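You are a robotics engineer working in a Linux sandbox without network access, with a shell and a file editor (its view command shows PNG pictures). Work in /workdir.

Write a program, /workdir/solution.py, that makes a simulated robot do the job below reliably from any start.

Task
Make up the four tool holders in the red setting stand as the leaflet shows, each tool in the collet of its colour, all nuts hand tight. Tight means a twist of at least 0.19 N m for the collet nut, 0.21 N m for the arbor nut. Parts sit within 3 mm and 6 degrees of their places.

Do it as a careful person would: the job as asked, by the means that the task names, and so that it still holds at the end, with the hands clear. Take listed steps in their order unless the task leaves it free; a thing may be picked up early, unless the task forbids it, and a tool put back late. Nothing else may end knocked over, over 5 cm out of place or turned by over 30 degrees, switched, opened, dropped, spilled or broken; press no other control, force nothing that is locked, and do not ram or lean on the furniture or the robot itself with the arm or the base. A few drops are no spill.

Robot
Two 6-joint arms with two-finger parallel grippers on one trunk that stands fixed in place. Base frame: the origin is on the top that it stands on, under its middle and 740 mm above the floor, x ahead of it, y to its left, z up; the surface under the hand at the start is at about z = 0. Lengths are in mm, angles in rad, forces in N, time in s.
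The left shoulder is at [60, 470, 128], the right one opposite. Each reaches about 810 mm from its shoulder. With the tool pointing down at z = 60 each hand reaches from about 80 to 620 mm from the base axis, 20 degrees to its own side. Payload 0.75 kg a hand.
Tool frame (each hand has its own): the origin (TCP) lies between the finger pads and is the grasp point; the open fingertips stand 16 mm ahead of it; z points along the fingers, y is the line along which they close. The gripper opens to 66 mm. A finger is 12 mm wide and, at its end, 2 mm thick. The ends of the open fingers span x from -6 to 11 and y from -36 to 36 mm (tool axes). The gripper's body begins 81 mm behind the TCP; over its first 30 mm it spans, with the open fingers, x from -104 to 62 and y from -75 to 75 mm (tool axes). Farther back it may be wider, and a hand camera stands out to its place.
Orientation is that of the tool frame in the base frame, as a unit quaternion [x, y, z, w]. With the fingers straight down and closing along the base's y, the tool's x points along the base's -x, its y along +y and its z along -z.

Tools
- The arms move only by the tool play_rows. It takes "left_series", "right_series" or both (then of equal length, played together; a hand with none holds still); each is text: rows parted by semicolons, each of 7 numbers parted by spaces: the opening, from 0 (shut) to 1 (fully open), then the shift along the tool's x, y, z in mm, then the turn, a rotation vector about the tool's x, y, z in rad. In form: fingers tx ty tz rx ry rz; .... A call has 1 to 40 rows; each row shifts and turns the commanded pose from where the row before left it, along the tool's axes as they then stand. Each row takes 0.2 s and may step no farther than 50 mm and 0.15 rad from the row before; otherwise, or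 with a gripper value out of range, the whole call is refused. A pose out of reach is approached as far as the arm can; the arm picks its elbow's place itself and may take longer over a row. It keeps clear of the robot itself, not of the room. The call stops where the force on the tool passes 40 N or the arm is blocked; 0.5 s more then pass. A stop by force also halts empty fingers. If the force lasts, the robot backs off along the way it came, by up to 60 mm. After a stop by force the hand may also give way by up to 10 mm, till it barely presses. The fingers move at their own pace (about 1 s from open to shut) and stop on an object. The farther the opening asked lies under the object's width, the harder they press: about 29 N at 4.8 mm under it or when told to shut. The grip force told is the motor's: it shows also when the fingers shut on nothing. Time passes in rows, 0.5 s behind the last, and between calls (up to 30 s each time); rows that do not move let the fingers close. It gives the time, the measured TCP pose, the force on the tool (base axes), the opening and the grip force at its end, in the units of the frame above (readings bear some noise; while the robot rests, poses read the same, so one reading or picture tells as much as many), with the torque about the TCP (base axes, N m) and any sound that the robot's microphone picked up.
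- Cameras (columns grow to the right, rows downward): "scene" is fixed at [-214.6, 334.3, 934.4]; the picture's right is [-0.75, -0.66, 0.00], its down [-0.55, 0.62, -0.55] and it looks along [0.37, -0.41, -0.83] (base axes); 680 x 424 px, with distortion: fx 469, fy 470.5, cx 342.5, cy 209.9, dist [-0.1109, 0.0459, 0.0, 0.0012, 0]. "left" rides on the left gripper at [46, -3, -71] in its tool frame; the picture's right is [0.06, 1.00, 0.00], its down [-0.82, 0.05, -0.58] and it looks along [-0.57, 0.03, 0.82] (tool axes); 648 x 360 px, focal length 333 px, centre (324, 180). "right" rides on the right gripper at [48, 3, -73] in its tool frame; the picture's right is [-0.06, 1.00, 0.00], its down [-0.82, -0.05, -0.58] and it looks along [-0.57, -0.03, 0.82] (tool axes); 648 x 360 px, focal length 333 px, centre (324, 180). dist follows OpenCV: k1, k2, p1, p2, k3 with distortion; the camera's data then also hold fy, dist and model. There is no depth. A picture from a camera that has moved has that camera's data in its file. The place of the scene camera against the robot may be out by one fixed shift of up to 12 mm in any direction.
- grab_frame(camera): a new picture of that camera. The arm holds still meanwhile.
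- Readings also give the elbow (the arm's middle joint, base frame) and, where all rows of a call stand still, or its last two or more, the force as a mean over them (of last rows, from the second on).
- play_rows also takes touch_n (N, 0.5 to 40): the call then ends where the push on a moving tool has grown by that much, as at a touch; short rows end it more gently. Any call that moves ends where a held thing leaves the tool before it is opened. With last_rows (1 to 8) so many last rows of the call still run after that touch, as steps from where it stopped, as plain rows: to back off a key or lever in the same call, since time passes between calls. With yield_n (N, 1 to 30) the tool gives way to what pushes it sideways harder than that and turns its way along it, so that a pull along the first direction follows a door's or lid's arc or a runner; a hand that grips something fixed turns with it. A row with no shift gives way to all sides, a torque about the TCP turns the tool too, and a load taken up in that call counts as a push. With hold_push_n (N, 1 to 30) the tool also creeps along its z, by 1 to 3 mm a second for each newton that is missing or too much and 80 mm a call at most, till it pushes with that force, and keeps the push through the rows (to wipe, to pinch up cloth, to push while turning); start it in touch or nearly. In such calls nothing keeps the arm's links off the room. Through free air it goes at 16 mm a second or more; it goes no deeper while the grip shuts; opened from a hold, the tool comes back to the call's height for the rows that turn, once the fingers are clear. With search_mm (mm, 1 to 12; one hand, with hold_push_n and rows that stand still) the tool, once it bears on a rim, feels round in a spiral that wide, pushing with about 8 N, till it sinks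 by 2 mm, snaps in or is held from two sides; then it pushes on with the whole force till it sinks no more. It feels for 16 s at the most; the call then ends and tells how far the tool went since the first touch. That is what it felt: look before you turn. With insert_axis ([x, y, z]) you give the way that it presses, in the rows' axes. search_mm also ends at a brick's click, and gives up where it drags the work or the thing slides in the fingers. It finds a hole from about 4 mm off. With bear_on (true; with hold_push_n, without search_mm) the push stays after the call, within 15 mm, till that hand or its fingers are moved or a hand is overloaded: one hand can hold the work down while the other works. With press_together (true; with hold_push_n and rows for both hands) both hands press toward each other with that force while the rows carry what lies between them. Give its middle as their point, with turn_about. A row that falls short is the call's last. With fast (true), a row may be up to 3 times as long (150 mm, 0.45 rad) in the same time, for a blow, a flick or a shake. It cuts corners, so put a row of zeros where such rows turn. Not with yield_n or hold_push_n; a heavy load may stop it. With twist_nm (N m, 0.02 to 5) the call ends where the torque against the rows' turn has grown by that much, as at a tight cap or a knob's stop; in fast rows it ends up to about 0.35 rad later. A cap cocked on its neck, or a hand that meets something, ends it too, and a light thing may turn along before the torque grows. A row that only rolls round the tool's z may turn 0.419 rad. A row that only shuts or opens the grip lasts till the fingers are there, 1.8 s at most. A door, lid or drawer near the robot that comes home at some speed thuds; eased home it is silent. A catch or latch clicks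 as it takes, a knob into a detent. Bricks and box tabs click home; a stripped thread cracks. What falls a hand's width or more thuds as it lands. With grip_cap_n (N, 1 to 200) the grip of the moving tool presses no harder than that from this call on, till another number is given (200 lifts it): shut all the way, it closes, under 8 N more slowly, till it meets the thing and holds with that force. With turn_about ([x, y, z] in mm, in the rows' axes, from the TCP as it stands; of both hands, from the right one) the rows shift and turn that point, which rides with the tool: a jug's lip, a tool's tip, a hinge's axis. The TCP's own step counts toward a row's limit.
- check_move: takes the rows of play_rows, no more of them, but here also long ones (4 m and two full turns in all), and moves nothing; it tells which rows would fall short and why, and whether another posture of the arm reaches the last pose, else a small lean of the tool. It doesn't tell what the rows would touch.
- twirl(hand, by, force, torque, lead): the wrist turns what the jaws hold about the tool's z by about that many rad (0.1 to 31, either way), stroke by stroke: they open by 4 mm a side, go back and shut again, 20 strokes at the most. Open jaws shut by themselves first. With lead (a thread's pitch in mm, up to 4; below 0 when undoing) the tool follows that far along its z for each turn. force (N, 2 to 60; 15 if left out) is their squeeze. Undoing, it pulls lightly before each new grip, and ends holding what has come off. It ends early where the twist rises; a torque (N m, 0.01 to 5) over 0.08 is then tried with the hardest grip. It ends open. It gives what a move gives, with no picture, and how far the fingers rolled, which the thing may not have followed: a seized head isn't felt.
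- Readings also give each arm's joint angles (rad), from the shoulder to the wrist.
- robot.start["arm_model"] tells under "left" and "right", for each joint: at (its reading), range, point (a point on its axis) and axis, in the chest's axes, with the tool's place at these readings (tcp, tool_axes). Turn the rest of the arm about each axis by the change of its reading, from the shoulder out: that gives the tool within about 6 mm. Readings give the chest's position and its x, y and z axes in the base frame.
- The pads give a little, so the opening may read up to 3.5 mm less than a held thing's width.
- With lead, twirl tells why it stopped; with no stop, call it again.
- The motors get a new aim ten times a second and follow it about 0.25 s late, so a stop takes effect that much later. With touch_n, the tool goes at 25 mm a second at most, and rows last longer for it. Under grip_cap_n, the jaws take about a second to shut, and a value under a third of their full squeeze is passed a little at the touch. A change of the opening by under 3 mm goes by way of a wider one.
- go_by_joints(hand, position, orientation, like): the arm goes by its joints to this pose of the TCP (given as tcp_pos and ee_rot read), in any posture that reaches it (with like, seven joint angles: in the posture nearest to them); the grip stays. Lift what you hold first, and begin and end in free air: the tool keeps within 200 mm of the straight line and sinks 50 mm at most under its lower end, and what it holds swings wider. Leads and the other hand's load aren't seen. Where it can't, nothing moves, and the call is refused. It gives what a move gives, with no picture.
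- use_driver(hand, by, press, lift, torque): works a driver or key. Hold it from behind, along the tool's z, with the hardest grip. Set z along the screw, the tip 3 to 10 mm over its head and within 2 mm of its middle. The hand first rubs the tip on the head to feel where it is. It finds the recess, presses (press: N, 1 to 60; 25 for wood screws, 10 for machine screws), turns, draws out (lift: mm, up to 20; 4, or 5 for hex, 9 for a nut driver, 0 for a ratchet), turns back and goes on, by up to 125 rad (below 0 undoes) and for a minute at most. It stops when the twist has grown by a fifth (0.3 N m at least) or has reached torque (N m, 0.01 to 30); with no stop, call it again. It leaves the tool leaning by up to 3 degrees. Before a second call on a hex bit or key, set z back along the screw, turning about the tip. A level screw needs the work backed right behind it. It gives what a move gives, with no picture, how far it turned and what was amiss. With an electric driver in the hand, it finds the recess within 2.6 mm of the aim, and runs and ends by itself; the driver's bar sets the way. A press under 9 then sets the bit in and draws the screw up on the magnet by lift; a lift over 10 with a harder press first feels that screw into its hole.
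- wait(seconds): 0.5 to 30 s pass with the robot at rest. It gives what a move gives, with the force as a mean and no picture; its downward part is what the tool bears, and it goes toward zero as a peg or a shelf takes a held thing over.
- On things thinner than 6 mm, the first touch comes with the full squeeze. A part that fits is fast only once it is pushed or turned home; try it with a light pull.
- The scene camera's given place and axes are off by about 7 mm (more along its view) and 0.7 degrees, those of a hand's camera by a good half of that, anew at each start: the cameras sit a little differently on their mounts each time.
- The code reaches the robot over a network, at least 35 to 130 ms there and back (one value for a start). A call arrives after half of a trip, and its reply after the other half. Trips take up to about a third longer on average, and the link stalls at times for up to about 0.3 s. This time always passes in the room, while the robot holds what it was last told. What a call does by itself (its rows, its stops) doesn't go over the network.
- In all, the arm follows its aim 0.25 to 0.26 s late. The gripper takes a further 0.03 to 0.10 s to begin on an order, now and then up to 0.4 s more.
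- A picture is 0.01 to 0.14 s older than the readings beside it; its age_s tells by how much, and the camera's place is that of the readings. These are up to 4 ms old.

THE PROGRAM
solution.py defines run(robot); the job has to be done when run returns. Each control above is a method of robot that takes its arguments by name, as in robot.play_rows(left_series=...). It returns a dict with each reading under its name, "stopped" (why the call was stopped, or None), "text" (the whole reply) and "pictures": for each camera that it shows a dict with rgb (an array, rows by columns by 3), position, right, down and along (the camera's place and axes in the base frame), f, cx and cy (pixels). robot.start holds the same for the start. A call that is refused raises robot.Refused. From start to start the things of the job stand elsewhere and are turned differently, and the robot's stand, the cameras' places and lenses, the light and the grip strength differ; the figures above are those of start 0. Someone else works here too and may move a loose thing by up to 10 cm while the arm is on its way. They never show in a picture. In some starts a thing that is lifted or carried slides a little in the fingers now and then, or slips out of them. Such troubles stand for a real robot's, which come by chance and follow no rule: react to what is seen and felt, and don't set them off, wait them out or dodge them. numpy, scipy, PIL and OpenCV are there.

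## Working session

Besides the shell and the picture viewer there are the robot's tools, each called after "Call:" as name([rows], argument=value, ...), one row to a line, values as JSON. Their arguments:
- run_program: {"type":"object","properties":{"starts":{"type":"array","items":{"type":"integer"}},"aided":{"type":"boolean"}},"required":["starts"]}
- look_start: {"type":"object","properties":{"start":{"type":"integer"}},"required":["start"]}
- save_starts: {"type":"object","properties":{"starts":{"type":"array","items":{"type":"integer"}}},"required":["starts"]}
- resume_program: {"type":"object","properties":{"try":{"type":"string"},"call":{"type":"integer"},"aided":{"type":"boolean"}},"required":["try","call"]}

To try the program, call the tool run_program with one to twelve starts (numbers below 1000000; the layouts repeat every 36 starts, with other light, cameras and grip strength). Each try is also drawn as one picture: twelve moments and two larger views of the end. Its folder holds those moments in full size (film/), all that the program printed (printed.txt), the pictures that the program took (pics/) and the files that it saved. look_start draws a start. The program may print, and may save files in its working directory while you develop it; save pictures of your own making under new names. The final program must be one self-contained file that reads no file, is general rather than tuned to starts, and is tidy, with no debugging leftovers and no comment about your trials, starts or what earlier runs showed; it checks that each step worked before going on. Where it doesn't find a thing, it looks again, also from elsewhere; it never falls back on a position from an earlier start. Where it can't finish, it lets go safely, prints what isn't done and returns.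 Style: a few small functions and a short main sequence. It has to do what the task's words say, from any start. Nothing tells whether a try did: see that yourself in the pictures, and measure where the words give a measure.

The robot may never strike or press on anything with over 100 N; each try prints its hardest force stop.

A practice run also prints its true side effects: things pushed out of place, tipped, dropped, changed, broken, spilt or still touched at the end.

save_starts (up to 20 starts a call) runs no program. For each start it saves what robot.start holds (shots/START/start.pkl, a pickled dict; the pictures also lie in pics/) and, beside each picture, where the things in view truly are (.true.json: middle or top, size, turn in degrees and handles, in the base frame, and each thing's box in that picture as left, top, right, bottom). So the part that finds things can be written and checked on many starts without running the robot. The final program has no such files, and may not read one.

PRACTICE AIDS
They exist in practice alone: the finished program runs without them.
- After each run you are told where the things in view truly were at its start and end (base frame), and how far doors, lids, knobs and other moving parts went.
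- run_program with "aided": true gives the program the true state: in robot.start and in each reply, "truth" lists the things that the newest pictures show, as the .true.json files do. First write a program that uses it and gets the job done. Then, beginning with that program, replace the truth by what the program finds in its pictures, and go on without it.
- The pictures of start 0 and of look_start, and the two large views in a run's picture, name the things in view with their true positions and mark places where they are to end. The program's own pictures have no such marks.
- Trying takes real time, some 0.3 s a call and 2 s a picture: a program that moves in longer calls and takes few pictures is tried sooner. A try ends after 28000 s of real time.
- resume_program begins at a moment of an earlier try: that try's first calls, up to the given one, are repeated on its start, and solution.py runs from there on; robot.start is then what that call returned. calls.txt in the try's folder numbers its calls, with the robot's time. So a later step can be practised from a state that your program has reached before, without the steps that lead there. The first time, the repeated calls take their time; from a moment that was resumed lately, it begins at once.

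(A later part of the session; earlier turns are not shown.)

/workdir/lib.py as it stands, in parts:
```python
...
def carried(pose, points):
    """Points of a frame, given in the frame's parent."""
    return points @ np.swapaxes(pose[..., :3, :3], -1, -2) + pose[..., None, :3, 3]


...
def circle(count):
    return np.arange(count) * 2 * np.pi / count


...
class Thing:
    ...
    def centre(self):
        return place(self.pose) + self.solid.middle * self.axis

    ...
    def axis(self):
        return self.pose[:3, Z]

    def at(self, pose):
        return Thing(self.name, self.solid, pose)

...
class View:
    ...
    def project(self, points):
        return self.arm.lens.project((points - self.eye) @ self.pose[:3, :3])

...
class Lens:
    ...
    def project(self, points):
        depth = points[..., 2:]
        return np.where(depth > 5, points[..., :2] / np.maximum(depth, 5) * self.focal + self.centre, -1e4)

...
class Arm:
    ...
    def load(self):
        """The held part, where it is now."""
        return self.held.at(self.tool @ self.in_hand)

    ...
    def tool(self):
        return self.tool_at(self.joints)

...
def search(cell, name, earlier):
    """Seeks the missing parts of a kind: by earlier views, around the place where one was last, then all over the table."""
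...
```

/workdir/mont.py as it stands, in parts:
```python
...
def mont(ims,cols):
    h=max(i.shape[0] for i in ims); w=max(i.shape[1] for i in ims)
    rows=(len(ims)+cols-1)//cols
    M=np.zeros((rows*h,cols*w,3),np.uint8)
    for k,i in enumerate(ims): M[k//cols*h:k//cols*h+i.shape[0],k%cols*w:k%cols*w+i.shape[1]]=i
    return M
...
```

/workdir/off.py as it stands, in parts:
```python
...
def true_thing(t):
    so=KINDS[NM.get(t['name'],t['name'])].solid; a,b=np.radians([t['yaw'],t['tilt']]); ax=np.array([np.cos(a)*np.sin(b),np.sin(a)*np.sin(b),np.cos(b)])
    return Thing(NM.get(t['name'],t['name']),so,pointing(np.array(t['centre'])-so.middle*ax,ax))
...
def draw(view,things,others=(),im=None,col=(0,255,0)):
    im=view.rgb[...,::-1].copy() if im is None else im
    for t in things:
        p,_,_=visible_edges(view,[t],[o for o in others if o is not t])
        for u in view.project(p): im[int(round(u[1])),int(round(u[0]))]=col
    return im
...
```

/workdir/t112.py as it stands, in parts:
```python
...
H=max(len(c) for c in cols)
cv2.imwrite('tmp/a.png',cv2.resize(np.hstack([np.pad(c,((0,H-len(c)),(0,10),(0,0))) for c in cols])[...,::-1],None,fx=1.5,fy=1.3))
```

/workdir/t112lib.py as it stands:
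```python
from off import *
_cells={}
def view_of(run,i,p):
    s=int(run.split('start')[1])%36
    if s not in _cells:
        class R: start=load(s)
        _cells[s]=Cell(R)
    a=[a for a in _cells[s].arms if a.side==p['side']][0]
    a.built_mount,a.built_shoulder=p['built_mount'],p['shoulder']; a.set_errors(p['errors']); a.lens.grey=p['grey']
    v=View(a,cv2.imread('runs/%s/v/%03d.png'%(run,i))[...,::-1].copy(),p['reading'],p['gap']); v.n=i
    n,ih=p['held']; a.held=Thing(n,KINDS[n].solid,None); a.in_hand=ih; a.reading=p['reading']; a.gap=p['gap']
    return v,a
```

```bash
cd /workdir && cat > t114.py <<'EOF'
from t112lib import *
info=pickle.load(open('tmp/cutter_info.pkl','rb'))
for run,i,p in info:
    v,a=view_of(run,i,p); c=a.held.at(v.tool@a.in_hand)
    tr=[t for t in p['truth'] if t['name']==c.name]
    if not tr: continue
    t=true_thing(tr[0]); d=c.centre-t.centre
    tilt=np.degrees(np.arctan2(a.in_hand[0,2],-a.in_hand[2,2]))
    ang=np.degrees(np.arccos(min(1,abs(c.axis@t.axis))))
    if abs(d[2])>5 or ang>8: print(run,i,c.name,'tilt %.0f'%tilt,'d',d,'ang %.0f'%ang,'axis z %.2f'%c.axis[2],'gap',p['gap'])
EOF
python t114.py
```

```text
026_start18 119 drill tilt 20 d [-13.64   0.57  -9.15] ang 16 axis z 1.00 gap 6.4
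026_start18 120 drill tilt 16 d [-10.9    1.38 -12.73] ang 20 axis z 1.00 gap 6.4
026_start18 128 drill tilt 90 d [1.92 0.52 1.62] ang 90 axis z 0.05 gap 6.9
026_start18 133 reamer tilt 105 d [ 2.66  0.04 15.8 ] ang 1 axis z -1.00 gap 8.7
026_start18 134 reamer tilt 96 d [2.07 4.3  2.83] ang 80 axis z 0.00 gap 8.7
026_start18 137 reamer tilt 90 d [ 1.93 -6.08  0.69] ang 90 axis z 0.00 gap 8.4
026_start18 138 reamer tilt 90 d [3.   0.39 6.1 ] ang 1 axis z 1.00 gap 8.4
026_start18 143 reamer tilt -11 d [ 1.03 -0.54  5.99] ang 1 axis z 1.00 gap 8.7
026_start18 144 reamer tilt -11 d [ 1.33 -0.41  6.89] ang 1 axis z 1.00 gap 8.7
026_start9 150 reamer tilt 20 d [-14.25 -12.14  -0.95] ang 24 axis z 1.00 gap 7.2
026_start9 158 reamer tilt -90 d [-5.27  1.16  0.05] ang 90 axis z -0.01 gap 8.5
027_start22 98 drill tilt 48 d [-1.03  4.72 -2.07] ang 9 axis z 1.00 gap 4.1
027_start22 99 drill tilt 48 d [-6.99  1.1  -1.29] ang 9 axis z 1.00 gap 4.0
027_start22 100 drill tilt 48 d [-20.17   6.14 -12.92] ang 52 axis z 1.00 gap 3.3
027_start22 133 drill tilt 90 d [-2.41 -0.18  0.32] ang 90 axis z 0.02 gap 6.5
027_start23 105 reamer tilt -24 d [ 6.66  1.26 10.13] ang 0 axis z 1.00 gap 8.8
027_start23 106 reamer tilt -24 d [ 5.96 -0.45 10.27] ang 1 axis z 1.00 gap 8.8
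027_start23 107 reamer tilt -24 d [6.7  0.21 8.34] ang 2 axis z 1.00 gap 8.8
027_start24 110 drill tilt -24 d [ 6.71  1.9  -2.53] ang 8 axis z 1.00 gap 6.6
027_start24 111 drill tilt -24 d [ 6.33  1.08 -5.78] ang 10 axis z 1.00 gap 6.6
027_start24 112 drill tilt -24 d [ 4.61 -1.07 -3.15] ang 14 axis z 1.00 gap 6.6
027_start24 113 drill tilt -24 d [ 7.87 -1.54 -3.34] ang 38 axis z 1.00 gap 6.6
027_start24 129 drill tilt -90 d [ 1.8  -1.18  2.1 ] ang 90 axis z -0.00 gap 6.3
028_start21 147 end mill tilt -105 d [ 1.53  4.53 -1.33] ang 52 axis z 0.18 gap 10.8
028_start21 155 end mill tilt 105 d [ 3.17  4.44 -0.78] ang 79 axis z 0.24 gap 10.6
028_start21 156 end mill tilt 105 d [3.88 2.33 0.25] ang 89 axis z 0.01 gap 10.6
028_start21 159 end mill tilt 75 d [1.92 2.51 0.12] ang 90 axis z 0.03 gap 10.7
028_start34 107 reamer tilt 48 d [ 6.48 -4.37  7.78] ang 0 axis z 1.00 gap 6.7
028_start35 106 drill tilt 0 d [ 8.8   0.48 -5.26] ang 1 axis z 1.00 gap 6.6
029_start31 116 drill tilt 36 d [-1.41 10.27 -3.8 ] ang 16 axis z 1.00 gap 4.5
029_start31 125 drill tilt 75 d [-2.41  2.46  7.54] ang 53 axis z -0.40 gap 6.8
029_start31 126 drill tilt 75 d [-9.67 -4.88 -3.46] ang 27 axis z 1.00 gap 6.7
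029_start31 139 drill tilt -90 d [-2.13  2.24  3.91] ang 89 axis z 0.09 gap 6.2
030_start40 108 drill tilt 60 d [ 5.5  -5.61 11.19] ang 12 axis z 0.97 gap 3.0
030_start40 109 drill tilt 60 d [ 1.52  1.19 14.6 ] ang 6 axis z 1.00 gap 3.0
030_start61 109 drill tilt 48 d [-3.84  0.35 15.45] ang 1 axis z 1.00 gap 5.2
030_start61 110 drill tilt 48 d [-5.93 -0.22 14.17] ang 1 axis z 1.00 gap 5.1
030_start61 111 drill tilt 48 d [-4.7   3.35 13.3 ] ang 3 axis z 1.00 gap 5.0
030_start61 112 drill tilt 48 d [-5.06  2.06 12.78] ang 1 axis z 1.00 gap 4.6
030_start61 113 drill tilt 48 d [-4.39  0.85 14.98] ang 7 axis z 1.00 gap 4.4
030_start61 119 drill tilt -90 d [-5.24 -0.6   4.38] ang 90 axis z 0.08 gap 6.7
031_start57 111 drill tilt 48 d [ 1.99  6.38 -2.94] ang 8 axis z 1.00 gap 3.5
032_start70 83 drill tilt -24 d [ 5.44 -5.28  5.91] ang 1 axis z 1.00 gap 6.8
033_start75 98 drill tilt 0 d [  2.46   0.69 -10.16] ang 0 axis z 1.00 gap 6.7
033_start75 99 drill tilt 0 d [ 4.14  1.63 -9.22] ang 0 axis z 1.00 gap 6.7
033_start75 100 drill tilt 0 d [  3.54   0.77 -13.46] ang 5 axis z 1.00 gap 6.7
034_start83 97 reamer tilt 0 d [ 3.23  0.74 -5.46] ang 2 axis z 1.00 gap 8.3
034_start84 122 end mill tilt 105 d [-0.98 -0.52  1.94] ang 89 axis z 0.05 gap 10.8
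034_start84 123 end mill tilt 105 d [-1.92 -1.45  1.82] ang 88 axis z -0.00 gap 10.2
034_start84 126 end mill tilt 89 d [-1.1   0.1  -0.82] ang 90 axis z 0.01 gap 10.4
034_start87 89 reamer tilt 0 d [ 8.38  4.5  16.14] ang 1 axis z 1.00 gap 8.6
034_start87 90 reamer tilt 0 d [ 3.91  1.16 15.12] ang 4 axis z 1.00 gap 8.7
034_start87 251 reamer tilt -75 d [5.51 2.98 2.63] ang 83 axis z -0.34 gap 8.6
034_start87 252 reamer tilt -75 d [ 9.58  0.97 -0.76] ang 21 axis z 1.00 gap 8.6
```

```bash
cd /workdir && cat > t115.py <<'EOF'
from t112lib import *
import sys
info={(r,i):p for r,i,p in pickle.load(open('tmp/cutter_info.pkl','rb'))}
ims=[]
for spec in sys.argv[1:]:
    run,ns=spec.split(':')
    for i in map(int,ns.split(',')):
        v,a=view_of(run,i,info[run,i]); c=a.held.at(v.tool@a.in_hand)
        im=draw(v,[c]); im=im[:,224:424].copy(); raw=v.rgb[:,224:424,::-1]
        cv2.putText(im,'%s %d'%(run[9:],i),(5,20),0,0.6,(0,0,255),2); ims.append(np.hstack([raw,im]))
cv2.imwrite('tmp/a.png',mont(ims,4))
EOF
python t115.py 030_start61:109,110 028_start34:107 031_start57:110 030_start40:108 033_start75:98,99 034_start87:89
```

```text
(no output)
```

View /workdir/tmp/a.png

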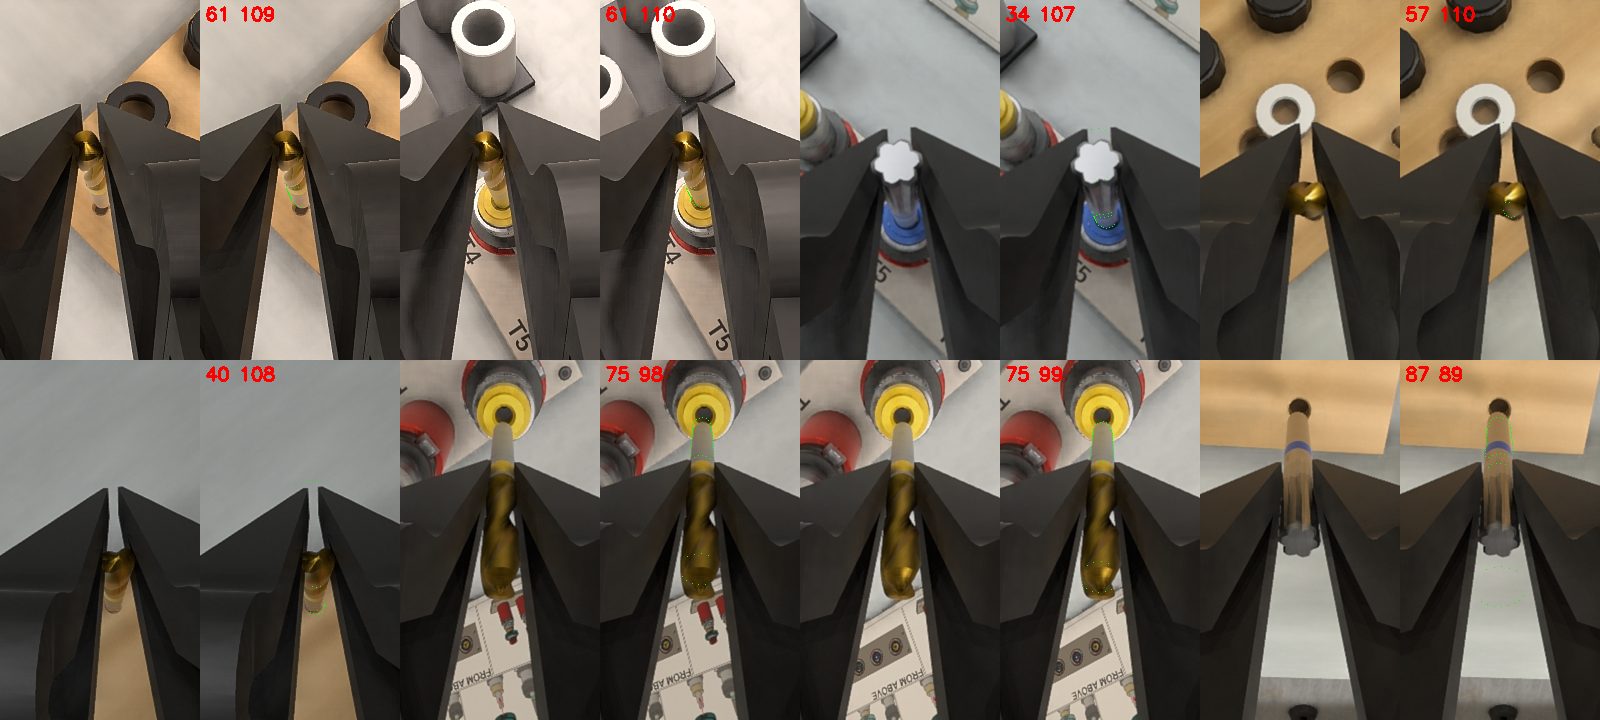

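```bash
cd /workdir && cat > t116.py <<'EOF'
from t112lib import *
import sys
info=pickle.load(open('tmp/cutter_info.pkl','rb'))
ims=[]; seen=set()
for run,i,p in info:
    ih=p['held'][1]; tilt=np.degrees(np.arctan2(ih[0,2],-ih[2,2]))
    if not 30<tilt<65 or (run,p['held'][0]) in seen: continue
    seen.add((run,p['held'][0]))
    v,a=view_of(run,i,p); c=a.held.at(v.tool@a.in_hand)
    im=v.rgb[...,::-1].copy()
    for h,col in ((0,(255,0,0)),(47,(0,255,255)),(c.solid.top,(0,0,255))):
        q=v.project(carried(c.pose,np.c_[c.solid.radius*np.cos(circle(10)),c.solid.radius*np.sin(circle(10)),np.full(10,h)]))
        for u in q: cv2.circle(im,(int(u[0]),int(u[1])),1,col,-1)
    u=v.project(c.centre+20*c.axis).astype(int); y=int(np.clip(u[1],85,275))
    im=im[y-85:y+85,264:384].copy()
    tr=[t for t in p['truth'] if t['name']==c.name]
    dz=c.centre[2]-tr[0]['centre'][2] if tr else 99
    cv2.putText(im,'%s %.0f dz%.0f'%(run[9:],tilt,dz),(2,12),0,0.42,(0,0,255),1); ims.append((tilt,im))
ims=[e[1] for e in sorted(ims,key=lambda e:round(e[0]))]
print(len(ims))
cv2.imwrite('tmp/a.png',mont(ims,13))
EOF
python t116.py
```

```text
68
```

View /workdir/tmp/a.png

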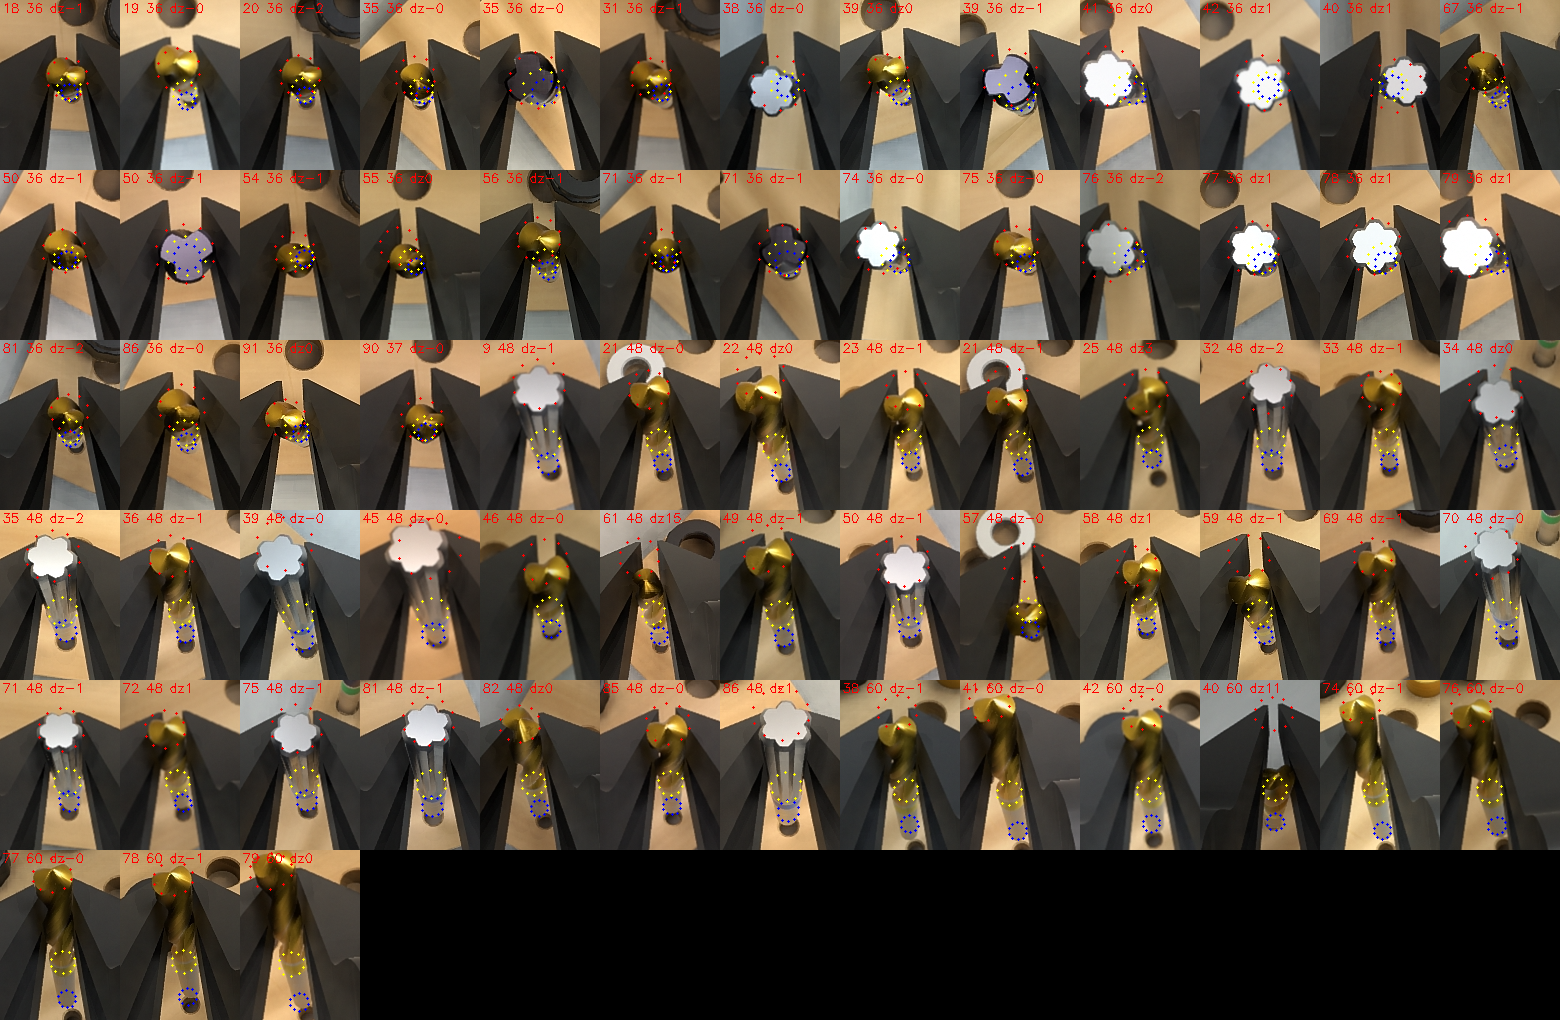

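```bash
cd /workdir && cat ctx.sh; ./ctx.sh 033 75 "PLAN drill" 0 48 150 | head -100
```

```text
#!/bin/sh
# ctx.sh RUN START pattern before after [width]
sed 's/ (the readings are from after the stop)//; s/; the commanded pose is now the measured one//; s/  */ /g; s/\[ /[/g; s/ c[0-9]* p[0-9]*\]/]/' runs/$1_start$2/log.txt | grep -v "${7:-CHECK}" | grep -E -B${4:-5} -A${5:-2} "$3" | cut -c1-${6:-200}
[589.9] PLAN drill cost 6.3 take 1.3 from [446.71 -273.64 55.35] to [298.09 89.49 118. ] [0. 0. 1.]
[593.9] look drill pic [87, 88] match 0.08 [0.38 0.12 -0.22] at [446.51 -273.68 7.64] [0.01 0. 1. ]
[596.4] settle 1 [1.01 0.48 -0.58]
[597.8] settle 1 [0.26 -0.32 -2.03]
[598.8] gripped drill right h 74 tilt -36 gap 6.2
[600.6] load drill pic 89 share 0.00 gap 6.2 [-0. -0. 0. 0. 0. -0.]
[600.6] believed [447.93 -274.02 110.59] tilt 1.1
[600.6] TRUE drill [443.0, -275.0, 111.0] yaw -91.0 tilt 1 [64.0, 159.0]
[609.6] load drill pic 90 share 0.00 gap 6.2 [-0. -0. 0. 0. 0. -0.]
[609.6] believed [297.07 90.78 210.95] tilt 0.5
[609.6] TRUE drill [294.0, 89.0, 210.0] yaw 149.0 tilt 1 [162.0, 257.0]
[609.6] target share 0.77 [-0.31 0.03 -0.01]
[613.7] settle 5 [0.31 -0.13 -0.19]
[615.5] peck 0 0 [-0.82 1.14 20.12]
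[616.7] slid to 10 [-0.56 -0.12 8.92]
[617.7] slid to 0 [-0.93 0.1 1.53]
[617.7] put at [-1.24 0.13 1.52]
[617.7] TRUE drill [293.0, 89.0, 166.0] yaw 150.0 tilt 1 [118.0, 214.0]
[619.4] let go [-1.71 1.64 1.65]
[629.1] look drill pic [91] match 0.32 [-1.96 -0.28 -2.44] at [296.35 89.06 115.56] [-0. 0. 1.]
[629.1] TRUE drill [294.0, 89.0, 166.0] yaw 150.0 tilt 0 [118.0, 213.0]
[629.1] PLAN drill cost 0.0 take 0.0 from [296.13 89.22 163.06] to [297.23 259.49 118. ] [0. 0. 1.]
[631.6] look drill pic [91, 92] match 0.27 [-0.16 0.18 -0.98] at [296. 88.93 114.58] [-0. 0.01 1. ]
[634.1] settle 1 [-0.13 0.06 1.46]
[635.5] settle 1 [-0.76 0.13 -1.68]
[636.7] gripped drill left h 74 tilt 0 gap 6.7
[638.5] load drill pic 93 share 0.70 gap 6.7 [0.03 -0.07 0. 0.27 0.01 1.37]
[638.5] believed [295.77 89.38 216.78] tilt 0.8
[638.5] TRUE drill [293.0, 88.0, 221.0] yaw 151.0 tilt 1 [174.0, 269.0]
[640.5] load drill pic 94 share 0.82 gap 6.7 [0.05 -0.04 0. -0.06 0.05 0.24]
[640.5] believed [297.43 259.35 213.04] tilt 0.4
[640.5] TRUE drill [294.0, 258.0, 217.0] yaw 166.0 tilt 0 [169.0, 264.0]
[640.5] target share 0.58 [0.31 -0.34 -0.04]
[643.9] settle 4 [0.05 -0.8 0.62]
[645.6] peck 0 0 [-0.3 0.22 22.4 ]
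[647.0] slid to 12 [-0.43 0.33 12.67]
[648.2] slid to 0 [-0.18 0.1 -0.24]
[648.2] put at [0.13 -0.24 -0.28]
[648.2] TRUE drill [295.0, 258.0, 170.0] yaw 165.0 tilt 0 [122.0, 217.0]
[649.9] let go [0.3 0.26 -0.24]
[653.6] look drill pic [95] match 0.39 [-0.12 -0.28 -4.03] at [296.86 259.09 113.98] [0.01 0. 1. ]
[653.6] TRUE drill [295.0, 258.0, 166.0] yaw 167.0 tilt 0 [118.0, 213.0]
[653.6] SEAT drill [-0.37 -0.4 -4.02] tilt 0.3
[655.2] look drill pic [96] match 0.40 [0.24 0.32 -5.41] at [297.25 259.6 108.56] [0. -0. 1.]
[655.2] TRUE drill [295.0, 258.0, 166.0] yaw 167.0 tilt 0 [118.0, 213.0]
[655.2] PLAN drill cost 0.0 take 0.0 from [297.36 259.53 156.06] to [297.23 259.49 118. ] [0. 0. 1.]
[657.3] look drill pic [96, 97] match 0.30 [0.1 -0.02 -0.13] at [297.27 259.68 108.43] [0. -0. 1.]
[660.0] settle 1 [-0.48 0.22 1.67]
[661.5] settle 1 [0.58 -0.71 -1.16]
[662.6] gripped drill left h 74 tilt 0 gap 6.7
[664.4] load drill pic 98 share 0.71 gap 6.7 [-0.15 -0.03 0. -1.38 0.09 -0.77]
[664.4] believed [297.66 257.96 212.61] tilt 0.1
[664.4] TRUE drill [294.0, 258.0, 222.0] yaw 166.0 tilt 0 [175.0, 270.0]
[665.8] load drill pic 99 share 0.79 gap 6.7 [0.01 0. 0. 0.06 0.04 -0.7 ]
[665.8] believed [298.12 259.69 212.48] tilt 0.2
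[665.8] TRUE drill [294.0, 258.0, 221.0] yaw 159.0 tilt 0 [173.0, 268.0]
[665.8] target share 0.55 [-0.59 1.31 -0.2 ]
[667.6] settle 2 [-0.51 -0.13 -0.8 ]
[669.4] peck 0 0 [1.36 -0.93 25.41]
[670.6] slid to 15 [3.52 -2.82 24.73]
[687.4] CALL play_rows ['hold_push_n', 'search_mm', 'insert_axis'] stopped None | the left tool went since the first touch: [-5.5, -1.5, -3.9] F[5.8, 
[687.4] felt in [-2.49 -3.14 20.44]
[687.4] not in [-3.09 -1.81 20.24]
[687.4] TRUE drill [290.0, 257.0, 200.0] yaw 154.0 tilt 5 [152.0, 247.0]
[690.6] load drill pic 100 share 0.64 gap 6.7 [-0.03 0.05 -0. 2.37 0.07 0.28]
[690.6] believed [295.9 260.5 211.28] tilt 0.2
[690.6] TRUE drill [294.0, 258.0, 225.0] yaw 155.0 tilt 5 [177.0, 273.0]
[690.6] target share 0.57 [-0.15 0.22 -0.07]
[691.6] settle 1 [-0.03 -0.59 0.73]
[693.4] peck 0 0 [0.88 -0.54 21.38]
[694.6] slid to 11 [2.12 -1.61 11.78]
[695.8] slid to 0 [1.65 -1.21 0.16]
[695.8] put at [1.49 -0.99 0.09]
[695.8] TRUE drill [296.0, 256.0, 179.0] yaw 153.0 tilt 3 [131.0, 227.0]
[697.5] let go [1.05 -0.97 -0.4 ]
[701.3] look drill pic [101] match 0.41 [-0.05 -0.28 -3.86] at [297.02 259.14 114.14] [0. 0. 1.]
[701.3] TRUE drill [294.0, 258.0, 166.0] yaw 139.0 tilt 0 [118.0, 213.0]
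[701.3] SEAT drill [-0.22 -0.35 -3.86] tilt 0.2
[701.3] DONE drill 0
[705.1] look reamer pic [102] match 0.51 [-0.36 -1.07 -0.16] at [449.65 -129.66 7.86] [-0. -0. 1.]
[705.1] TRUE reamer [446.0, -131.0, 58.0] yaw -91.0 tilt 0 [8.0, 108.0]
[705.1] PLAN reamer cost 4.7 take 1.9 from [449.61 -129.88 57.86] to [297.66 174.49 118. ] [0. 0. 1.]
[713.2] look reamer pic [103] match 0.00 [0.57 0.71 0.04] at [449.61 -128.77 7.9 ] [0.01 -0.01 1. ]
[715.7] settle 1 [0.87 -1.1 -0.48]
[718.7] settle 3 [0.63 -0.05 0.15]
[719.9] gripped reamer right h 76 tilt -48 gap 8.0
[721.7] load reamer pic 104 share 0.52 gap 8.0 [0.07 0.02 0.08 0.11 -0.02 0.29]
[721.7] believed [450.11 -129.76 113.06] tilt 0.9
[721.7] TRUE reamer [446.0, -131.0, 114.0] yaw -95.0 tilt 0 [64.0, 164.0]
[727.6] load reamer pic 105 share 0.49 gap 7.8 [0.04 0.03 0.04 -0.07 -0.03 0.07]
[727.6] believed [294.39 175.86 205.82] tilt 0.6
[727.6] TRUE reamer [290.0, 175.0, 206.0] yaw 33.0 tilt 1 [156.0, 256.0]
[727.6] target share 0.69 [0.44 -0.52 0. ]
[730.9] settle 4 [-0.45 0.68 0.58]
```

```bash
cd /workdir && ./ctx.sh 030 61 "PLAN drill" 0 70 130 | head -80; ./ctx.sh 031 57 "PLAN drill" 0 40 130 | head -44
```

```text
[893.9] PLAN drill cost 4.5 take 1.8 from [453.45 -395.78 71.47] to [290.65 157.58 118. ] [0. 0. 1.]
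[898.8] look drill pic [107, 108] match 0.31 [-0.02 2.5 0.09] at [453.97 -393.07 24.07] [-0.01 -0. 1. ]
[900.1] settle 1 [1.27 0.15 -0.51]
[901.6] settle 1 [0. -1.13 -1.77]
[902.9] gripped drill right h 74 tilt -48 gap 5.2
[904.8] load drill pic 109 share 0.16 gap 5.2 [-0.04 0. -0.04 0.17 0.06 0.18]
[904.8] believed [453.16 -390.65 126.45] tilt 0.3
[904.8] TRUE drill [457.0, -391.0, 111.0] yaw -85.0 tilt 1 [63.0, 158.0]
[916.3] load drill pic 110 share 0.67 gap 5.1 [-0.04 0. -0.04 0.31 0.08 0.3 ]
[916.3] believed [290.37 158.1 210.2 ] tilt 0.2
[916.3] TRUE drill [296.0, 158.0, 196.0] yaw 103.0 tilt 1 [149.0, 244.0]
[916.3] target share 0.62 [0.01 0.35 0.02]
[920.4] settle 4 [0.36 0.16 0.72]
[922.3] peck 0 0 [0.71 1.37 27.1 ]
[923.7] slid to 17 [0.19 1.53 21.5 ]
[925.1] slid to 11 [1.46 1.2 15.24]
[926.4] slid to 5 [1.08 2.16 14.49]
[943.2] CALL play_rows ['hold_push_n', 'search_mm', 'insert_axis'] stopped None | the right tool went since the first touch: [0.0,
[943.2] felt in [2.12 8.58 13.4 ]
[943.2] not in [2.11 8.93 13.42]
[943.2] TRUE drill [296.0, 161.0, 166.0] yaw 103.0 tilt 3 [118.0, 214.0]
[946.8] load drill pic 111 share 0.68 gap 5.0 [0.06 -0.01 0.07 -0.67 -0.12 -0.59]
[946.8] believed [289.72 159.66 211.2 ] tilt 0.1
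[946.8] TRUE drill [295.0, 157.0, 198.0] yaw 103.0 tilt 3 [151.0, 246.0]
[946.8] target share 0.57 [-0.47 0.38 -0.02]
[948.9] settle 2 [0.21 0.03 -1.61]
[950.8] peck 0 0 [0.96 -1.66 16.86]
[952.2] slid to 7 [0.41 -0.85 13.1 ]
[969.2] CALL play_rows ['hold_push_n', 'search_mm', 'insert_axis'] stopped None | the right tool went since the first touch: [-0.1
[969.2] felt in [2.15 5.17 13.31]
[969.2] not in [1.68 5.56 13.3 ]
[969.2] TRUE drill [295.0, 159.0, 165.0] yaw 102.0 tilt 1 [118.0, 213.0]
[972.8] load drill pic 112 share 0.71 gap 4.6 [0.01 -0.01 0.01 0.33 -0.02 0.03]
[972.8] believed [290.04 159.28 216.01] tilt 0.6
[972.8] TRUE drill [295.0, 157.0, 203.0] yaw 102.0 tilt 0 [156.0, 251.0]
[972.8] target share 0.49 [0.23 -0.24 -0.03]
[975.0] settle 2 [-0.73 0.13 0.28]
[977.0] peck 0 0 [-0.4 0.46 22.59]
[978.3] slid to 13 [-0.16 0.44 14.47]
[979.6] slid to 4 [0.4 1.46 13.16]
[997.2] CALL play_rows ['hold_push_n', 'search_mm', 'insert_axis'] stopped None | the right tool went since the first touch: [0.2,
[997.2] felt in [1.48 7.64 12.16]
[997.2] not in [1.7 7.4 12.13]
[997.2] TRUE drill [296.0, 159.0, 165.0] yaw 100.0 tilt 2 [118.0, 213.0]
[999.0] TROUBLE the drill does not go in
[1014.6] load drill pic 113 share 0.08 gap 4.4 [-0.03 0. -0.03 0.48 0.03 0.32]
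[1014.6] believed [453.61 -395.15 99.98] tilt 0.3
[1014.6] TRUE drill [458.0, -396.0, 85.0] yaw -99.0 tilt 7 [37.0, 133.0]
[1014.6] target share 0.40 [-0.21 0.03 -0. ]
[1018.0] settle 3 [0.24 -0.02 7.74]
[1019.4] CALL play_rows [] stopped stopped in row 4 (right hand): the force on the tool passed its limit at 42 N | F[-4.3, -0.9, -
[1019.4] TROUBLE in recover the right hand was stopped
[1053.9] SEARCH drill
[1062.0] follow up drill 0.35 [400.77 43.26 15.41]
[1068.6] found drill 0.37 [406.6 43.51 4.14] [0.55 -0.83 0.08]
[1076.6] look drill pic [117] match 0.36 [-1.68 -1.37 3.47] at [381.79 83.41 3.48] [0.49 -0.87 0.09]
[1076.6] merit 21.42 reversed 13.06
[1076.6] TRUE drill [412.0, 43.0, 4.0] yaw 31.0 tilt 90 [-1.0, 10.0]
[1076.6] PLAN drill cost 14.0 take 7.1 from [404.93 42.14 7.61] to [290.65 157.58 118. ] [0. 0. 1.]
[1082.9] look drill pic [117, 118] match 0.22 [0.21 -0.27 -0.07] at [380.41 82.22 3.49] [0.52 -0.85 0.09]
[1084.4] settle 1 [-0.51 0.85 2.09]
[1085.8] settle 1 [-0.08 0.36 0.07]
[1087.0] gripped drill left h 62 tilt 90 gap 6.7
[1088.9] load drill pic 119 share 0.63 gap 6.7 [-0.08 0. 0.19 0.62 0.3 0.5 ]
[1088.9] believed [405.77 41.09 62.83] tilt 85.3
[1088.9] TRUE drill [411.0, 41.0, 59.0] yaw 32.0 tilt 90 [54.0, 64.0]
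[1099.0] load drill pic 120 share 0.68 gap 6.6 [-0.01 -0. 0.01 -0.01 0.02 0.77]
[1099.0] believed [290.81 156.66 211.41] tilt 0.1
[1099.0] TRUE drill [294.0, 156.0, 209.0] yaw -78.0 tilt 4 [162.0, 257.0]
[1099.0] target share 0.00 [0. 0. 0.]
[1100.0] settle 1 [0.24 0.33 -1.45]
[1102.0] peck 0 0 [0.15 -1.63 34.3 ]
[1104.8] settle 3 [0.75 -0.48 -0.08]
[1106.7] peck 1.7 0 [-1.74 -1.56 24.83]
[1107.8] slid to 15 [-0.54 -0.72 19.67]
[1127.3] CALL play_rows ['hold_push_n', 'search_mm', 'insert_axis'] stopped None | the left tool went since the first touch: [0.7,
[1127.3] felt in [-0.25 -0.99 -0.08]
[1127.3] put at [-1.73 -1.83 -0.08]
[1127.3] TRUE drill [294.0, 157.0, 166.0] yaw -71.0 tilt 4 [118.0, 213.0]
[1129.1] let go [2.29 1.95 -6.13]
[859.4] PLAN drill cost 4.5 take 1.9 from [458.39 -362.87 55.23] to [295.21 160.49 118. ] [0. 0. 1.]
[863.8] look drill pic [108, 109] match 0.39 [0.61 -0.22 -0.21] at [460.78 -363.92 7.57] [-0.04 0.02 1. ]
[865.0] settle 1 [-0.22 -0.08 -1.82]
[866.5] settle 1 [-0.16 0.09 -2.43]
[867.6] gripped drill right h 74 tilt -48 gap 3.7
[869.5] load drill pic 110 share 0.16 gap 3.7 [-0. -0.01 -0.01 -0.18 0.01 -0.16]
[869.5] believed [457.3 -363.71 111.75] tilt 2.3
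[869.5] TRUE drill [455.0, -371.0, 112.0] yaw -97.0 tilt 6 [64.0, 160.0]
[880.5] load drill pic 111 share 0.00 gap 3.5 [-0. -0. 0. 0. 0. 0.]
[880.5] believed [296.99 162.38 213.06] tilt 0.3
[880.5] TRUE drill [295.0, 156.0, 216.0] yaw -179.0 tilt 8 [168.0, 263.0]
[880.5] target share 0.71 [0.38 0.57 0.01]
[885.7] settle 6 [-0.57 0.32 -0.49]
[887.5] peck 0 0 [-0.25 1.63 29.19]
[890.0] settle 3 [-0.01 -0.68 0.24]
[891.8] peck 1.7 0 [-0.1 -1.36 26.5 ]
[893.0] slid to 16 [0.77 0.16 21.26]
[897.7] CALL play_rows ['hold_push_n', 'search_mm', 'insert_axis'] stopped stopped in row 3 (right hand): it sank and bears again,
[897.7] felt in [2.52 4.12 -2.53]
[897.7] put at [2.07 3.2 -2.52]
[897.7] TRUE drill [294.0, 154.0, 166.0] yaw -179.0 tilt 5 [118.0, 213.0]
[899.6] let go [0.6 2.86 -2.37]
[905.3] look drill pic [112] match 0.36 [-0.37 0.02 -4.22] at [295.15 160.63 113.78] [-0.01 -0. 1. ]
[905.3] TRUE drill [295.0, 157.0, 166.0] yaw 180.0 tilt 0 [118.0, 213.0]
[905.3] SEAT drill [-0.06 0.14 -4.22] tilt 0.4
[912.6] look drill pic [113] match 0.37 [-0.65 -0.76 -4.24] at [294.15 159.73 109.54] [0. 0. 1.]
[912.6] TRUE drill [295.0, 157.0, 166.0] yaw 180.0 tilt 0 [118.0, 213.0]
[912.6] PLAN drill cost 0.0 take 0.0 from [294.19 159.75 157.04] to [295.21 160.49 118. ] [0. 0. 1.]
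[915.6] look drill pic [113, 114] match 0.32 [0.06 -0.13 4.18] at [294.01 159.6 113.72] [0.01 0. 1. ]
[918.9] settle 3 [-1.66 0.24 0.44]
[921.1] settle 2 [0.9 0.75 -1.51]
[922.3] gripped drill left h 74 tilt 0 gap 6.6
[924.1] load drill pic 115 share 0.67 gap 6.6 [0.1 -0.01 0. -0.77 -0.06 -0.19]
[924.1] believed [294.87 158. 220.21] tilt 1.0
[924.1] TRUE drill [294.0, 156.0, 224.0] yaw 178.0 tilt 2 [177.0, 272.0]
[925.3] load drill pic 116 share 0.64 gap 6.6 [0.07 -0.01 0. -0.03 0.02 0.13]
[925.3] believed [295.07 160.33 208.99] tilt 0.3
[925.3] TRUE drill [295.0, 158.0, 212.0] yaw 178.0 tilt 1 [165.0, 260.0]
[925.3] target share 0.62 [-0.22 -0.59 -0.34]
[932.1] settle 8 [0.02 0.75 -1.41]
[934.0] peck 0 0 [1.24 0.63 20.73]
[935.2] slid to 11 [0.82 0.29 11.41]
[936.4] slid to 0 [0.44 0.79 1.13]
[936.4] put at [0.22 0.19 0.79]
```

```bash
cd /workdir && cat > t117.py <<'EOF'
import re,glob,numpy as np,collections
np.set_printoptions(suppress=True,precision=1,linewidth=200)
R=collections.defaultdict(list)
for f in sorted(glob.glob('runs/03*_start*/log.txt')):
    done=set()
    for l in open(f):
        m=re.search(r'SEAT ([a-z ]+) \[([^\]]+)\] tilt ([\d.]+)',l)
        if m: R[m[1]].append(np.r_[np.array(m[2].split(),float),float(m[3])])
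for k,v in R.items():
    v=np.array(v); print('%-14s'%k,len(v),'z pct',np.percentile(v[:,2],[0,5,25,50,75,95,100]),'xy max',np.sort(np.hypot(v[:,0],v[:,1]))[-3:],'fail',((np.linalg.norm(v[:,:3],axis=1)>=4)|(v[:,3]>5.7)).sum())
EOF
python t117.py
```

```text
chuck          178 z pct [-4.  -1.6 -1.  -0.2  0.7  8.   9.3] xy max [2.3 2.5 2.7] fail 28
arbor          58 z pct [-2.8 -2.7 -1.  -0.2  0.7  7.2  9.6] xy max [2.2 2.5 2.7] fail 8
yellow collet  48 z pct [-2.4 -0.5  0.3  0.7  1.3  2.1  2.5] xy max [1.4 1.8 2.2] fail 0
blue collet    48 z pct [-0.3 -0.3  0.2  0.8  1.4  2.1  2.3] xy max [1.6 1.6 2. ] fail 0
green collet   47 z pct [-0.5 -0.2  0.2  0.8  1.3  2.1  3.6] xy max [1.5 1.5 1.6] fail 0
drill          51 z pct [-4.5 -4.1 -3.4 -2.8 -2.   0.7  3.7] xy max [1.5 1.7 1.9] fail 4
reamer         46 z pct [-3.3 -2.8 -1.8 -0.8  0.   2.9  4. ] xy max [1.7 1.7 3.1] fail 1
end mill       46 z pct [-3.8 -2.6 -1.9 -1.1 -0.2  1.6  3.3] xy max [2.4 2.4 2.8] fail 0
collet nut     139 z pct [-2.1 -1.7 -0.6 -0.1  0.4  1.5  6. ] xy max [3.3 3.4 4.2] fail 2
spacer         45 z pct [-1.9 -1.3 -0.8 -0.   0.7  1.4  1.6] xy max [1.3 1.4 1.5] fail 0
brush          45 z pct [-1.9 -1.2 -0.5 -0.   0.6  1.6  2.5] xy max [1.3 1.4 1.4] fail 0
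washer         45 z pct [-2.4 -2.1 -1.2 -1.  -0.6  0.2  1.7] xy max [1.4 1.6 1.7] fail 0
arbor nut      45 z pct [-2.  -1.6 -1.2 -1.  -0.7 -0.5  1.3] xy max [1.8 2.5 3.3] fail 0
```

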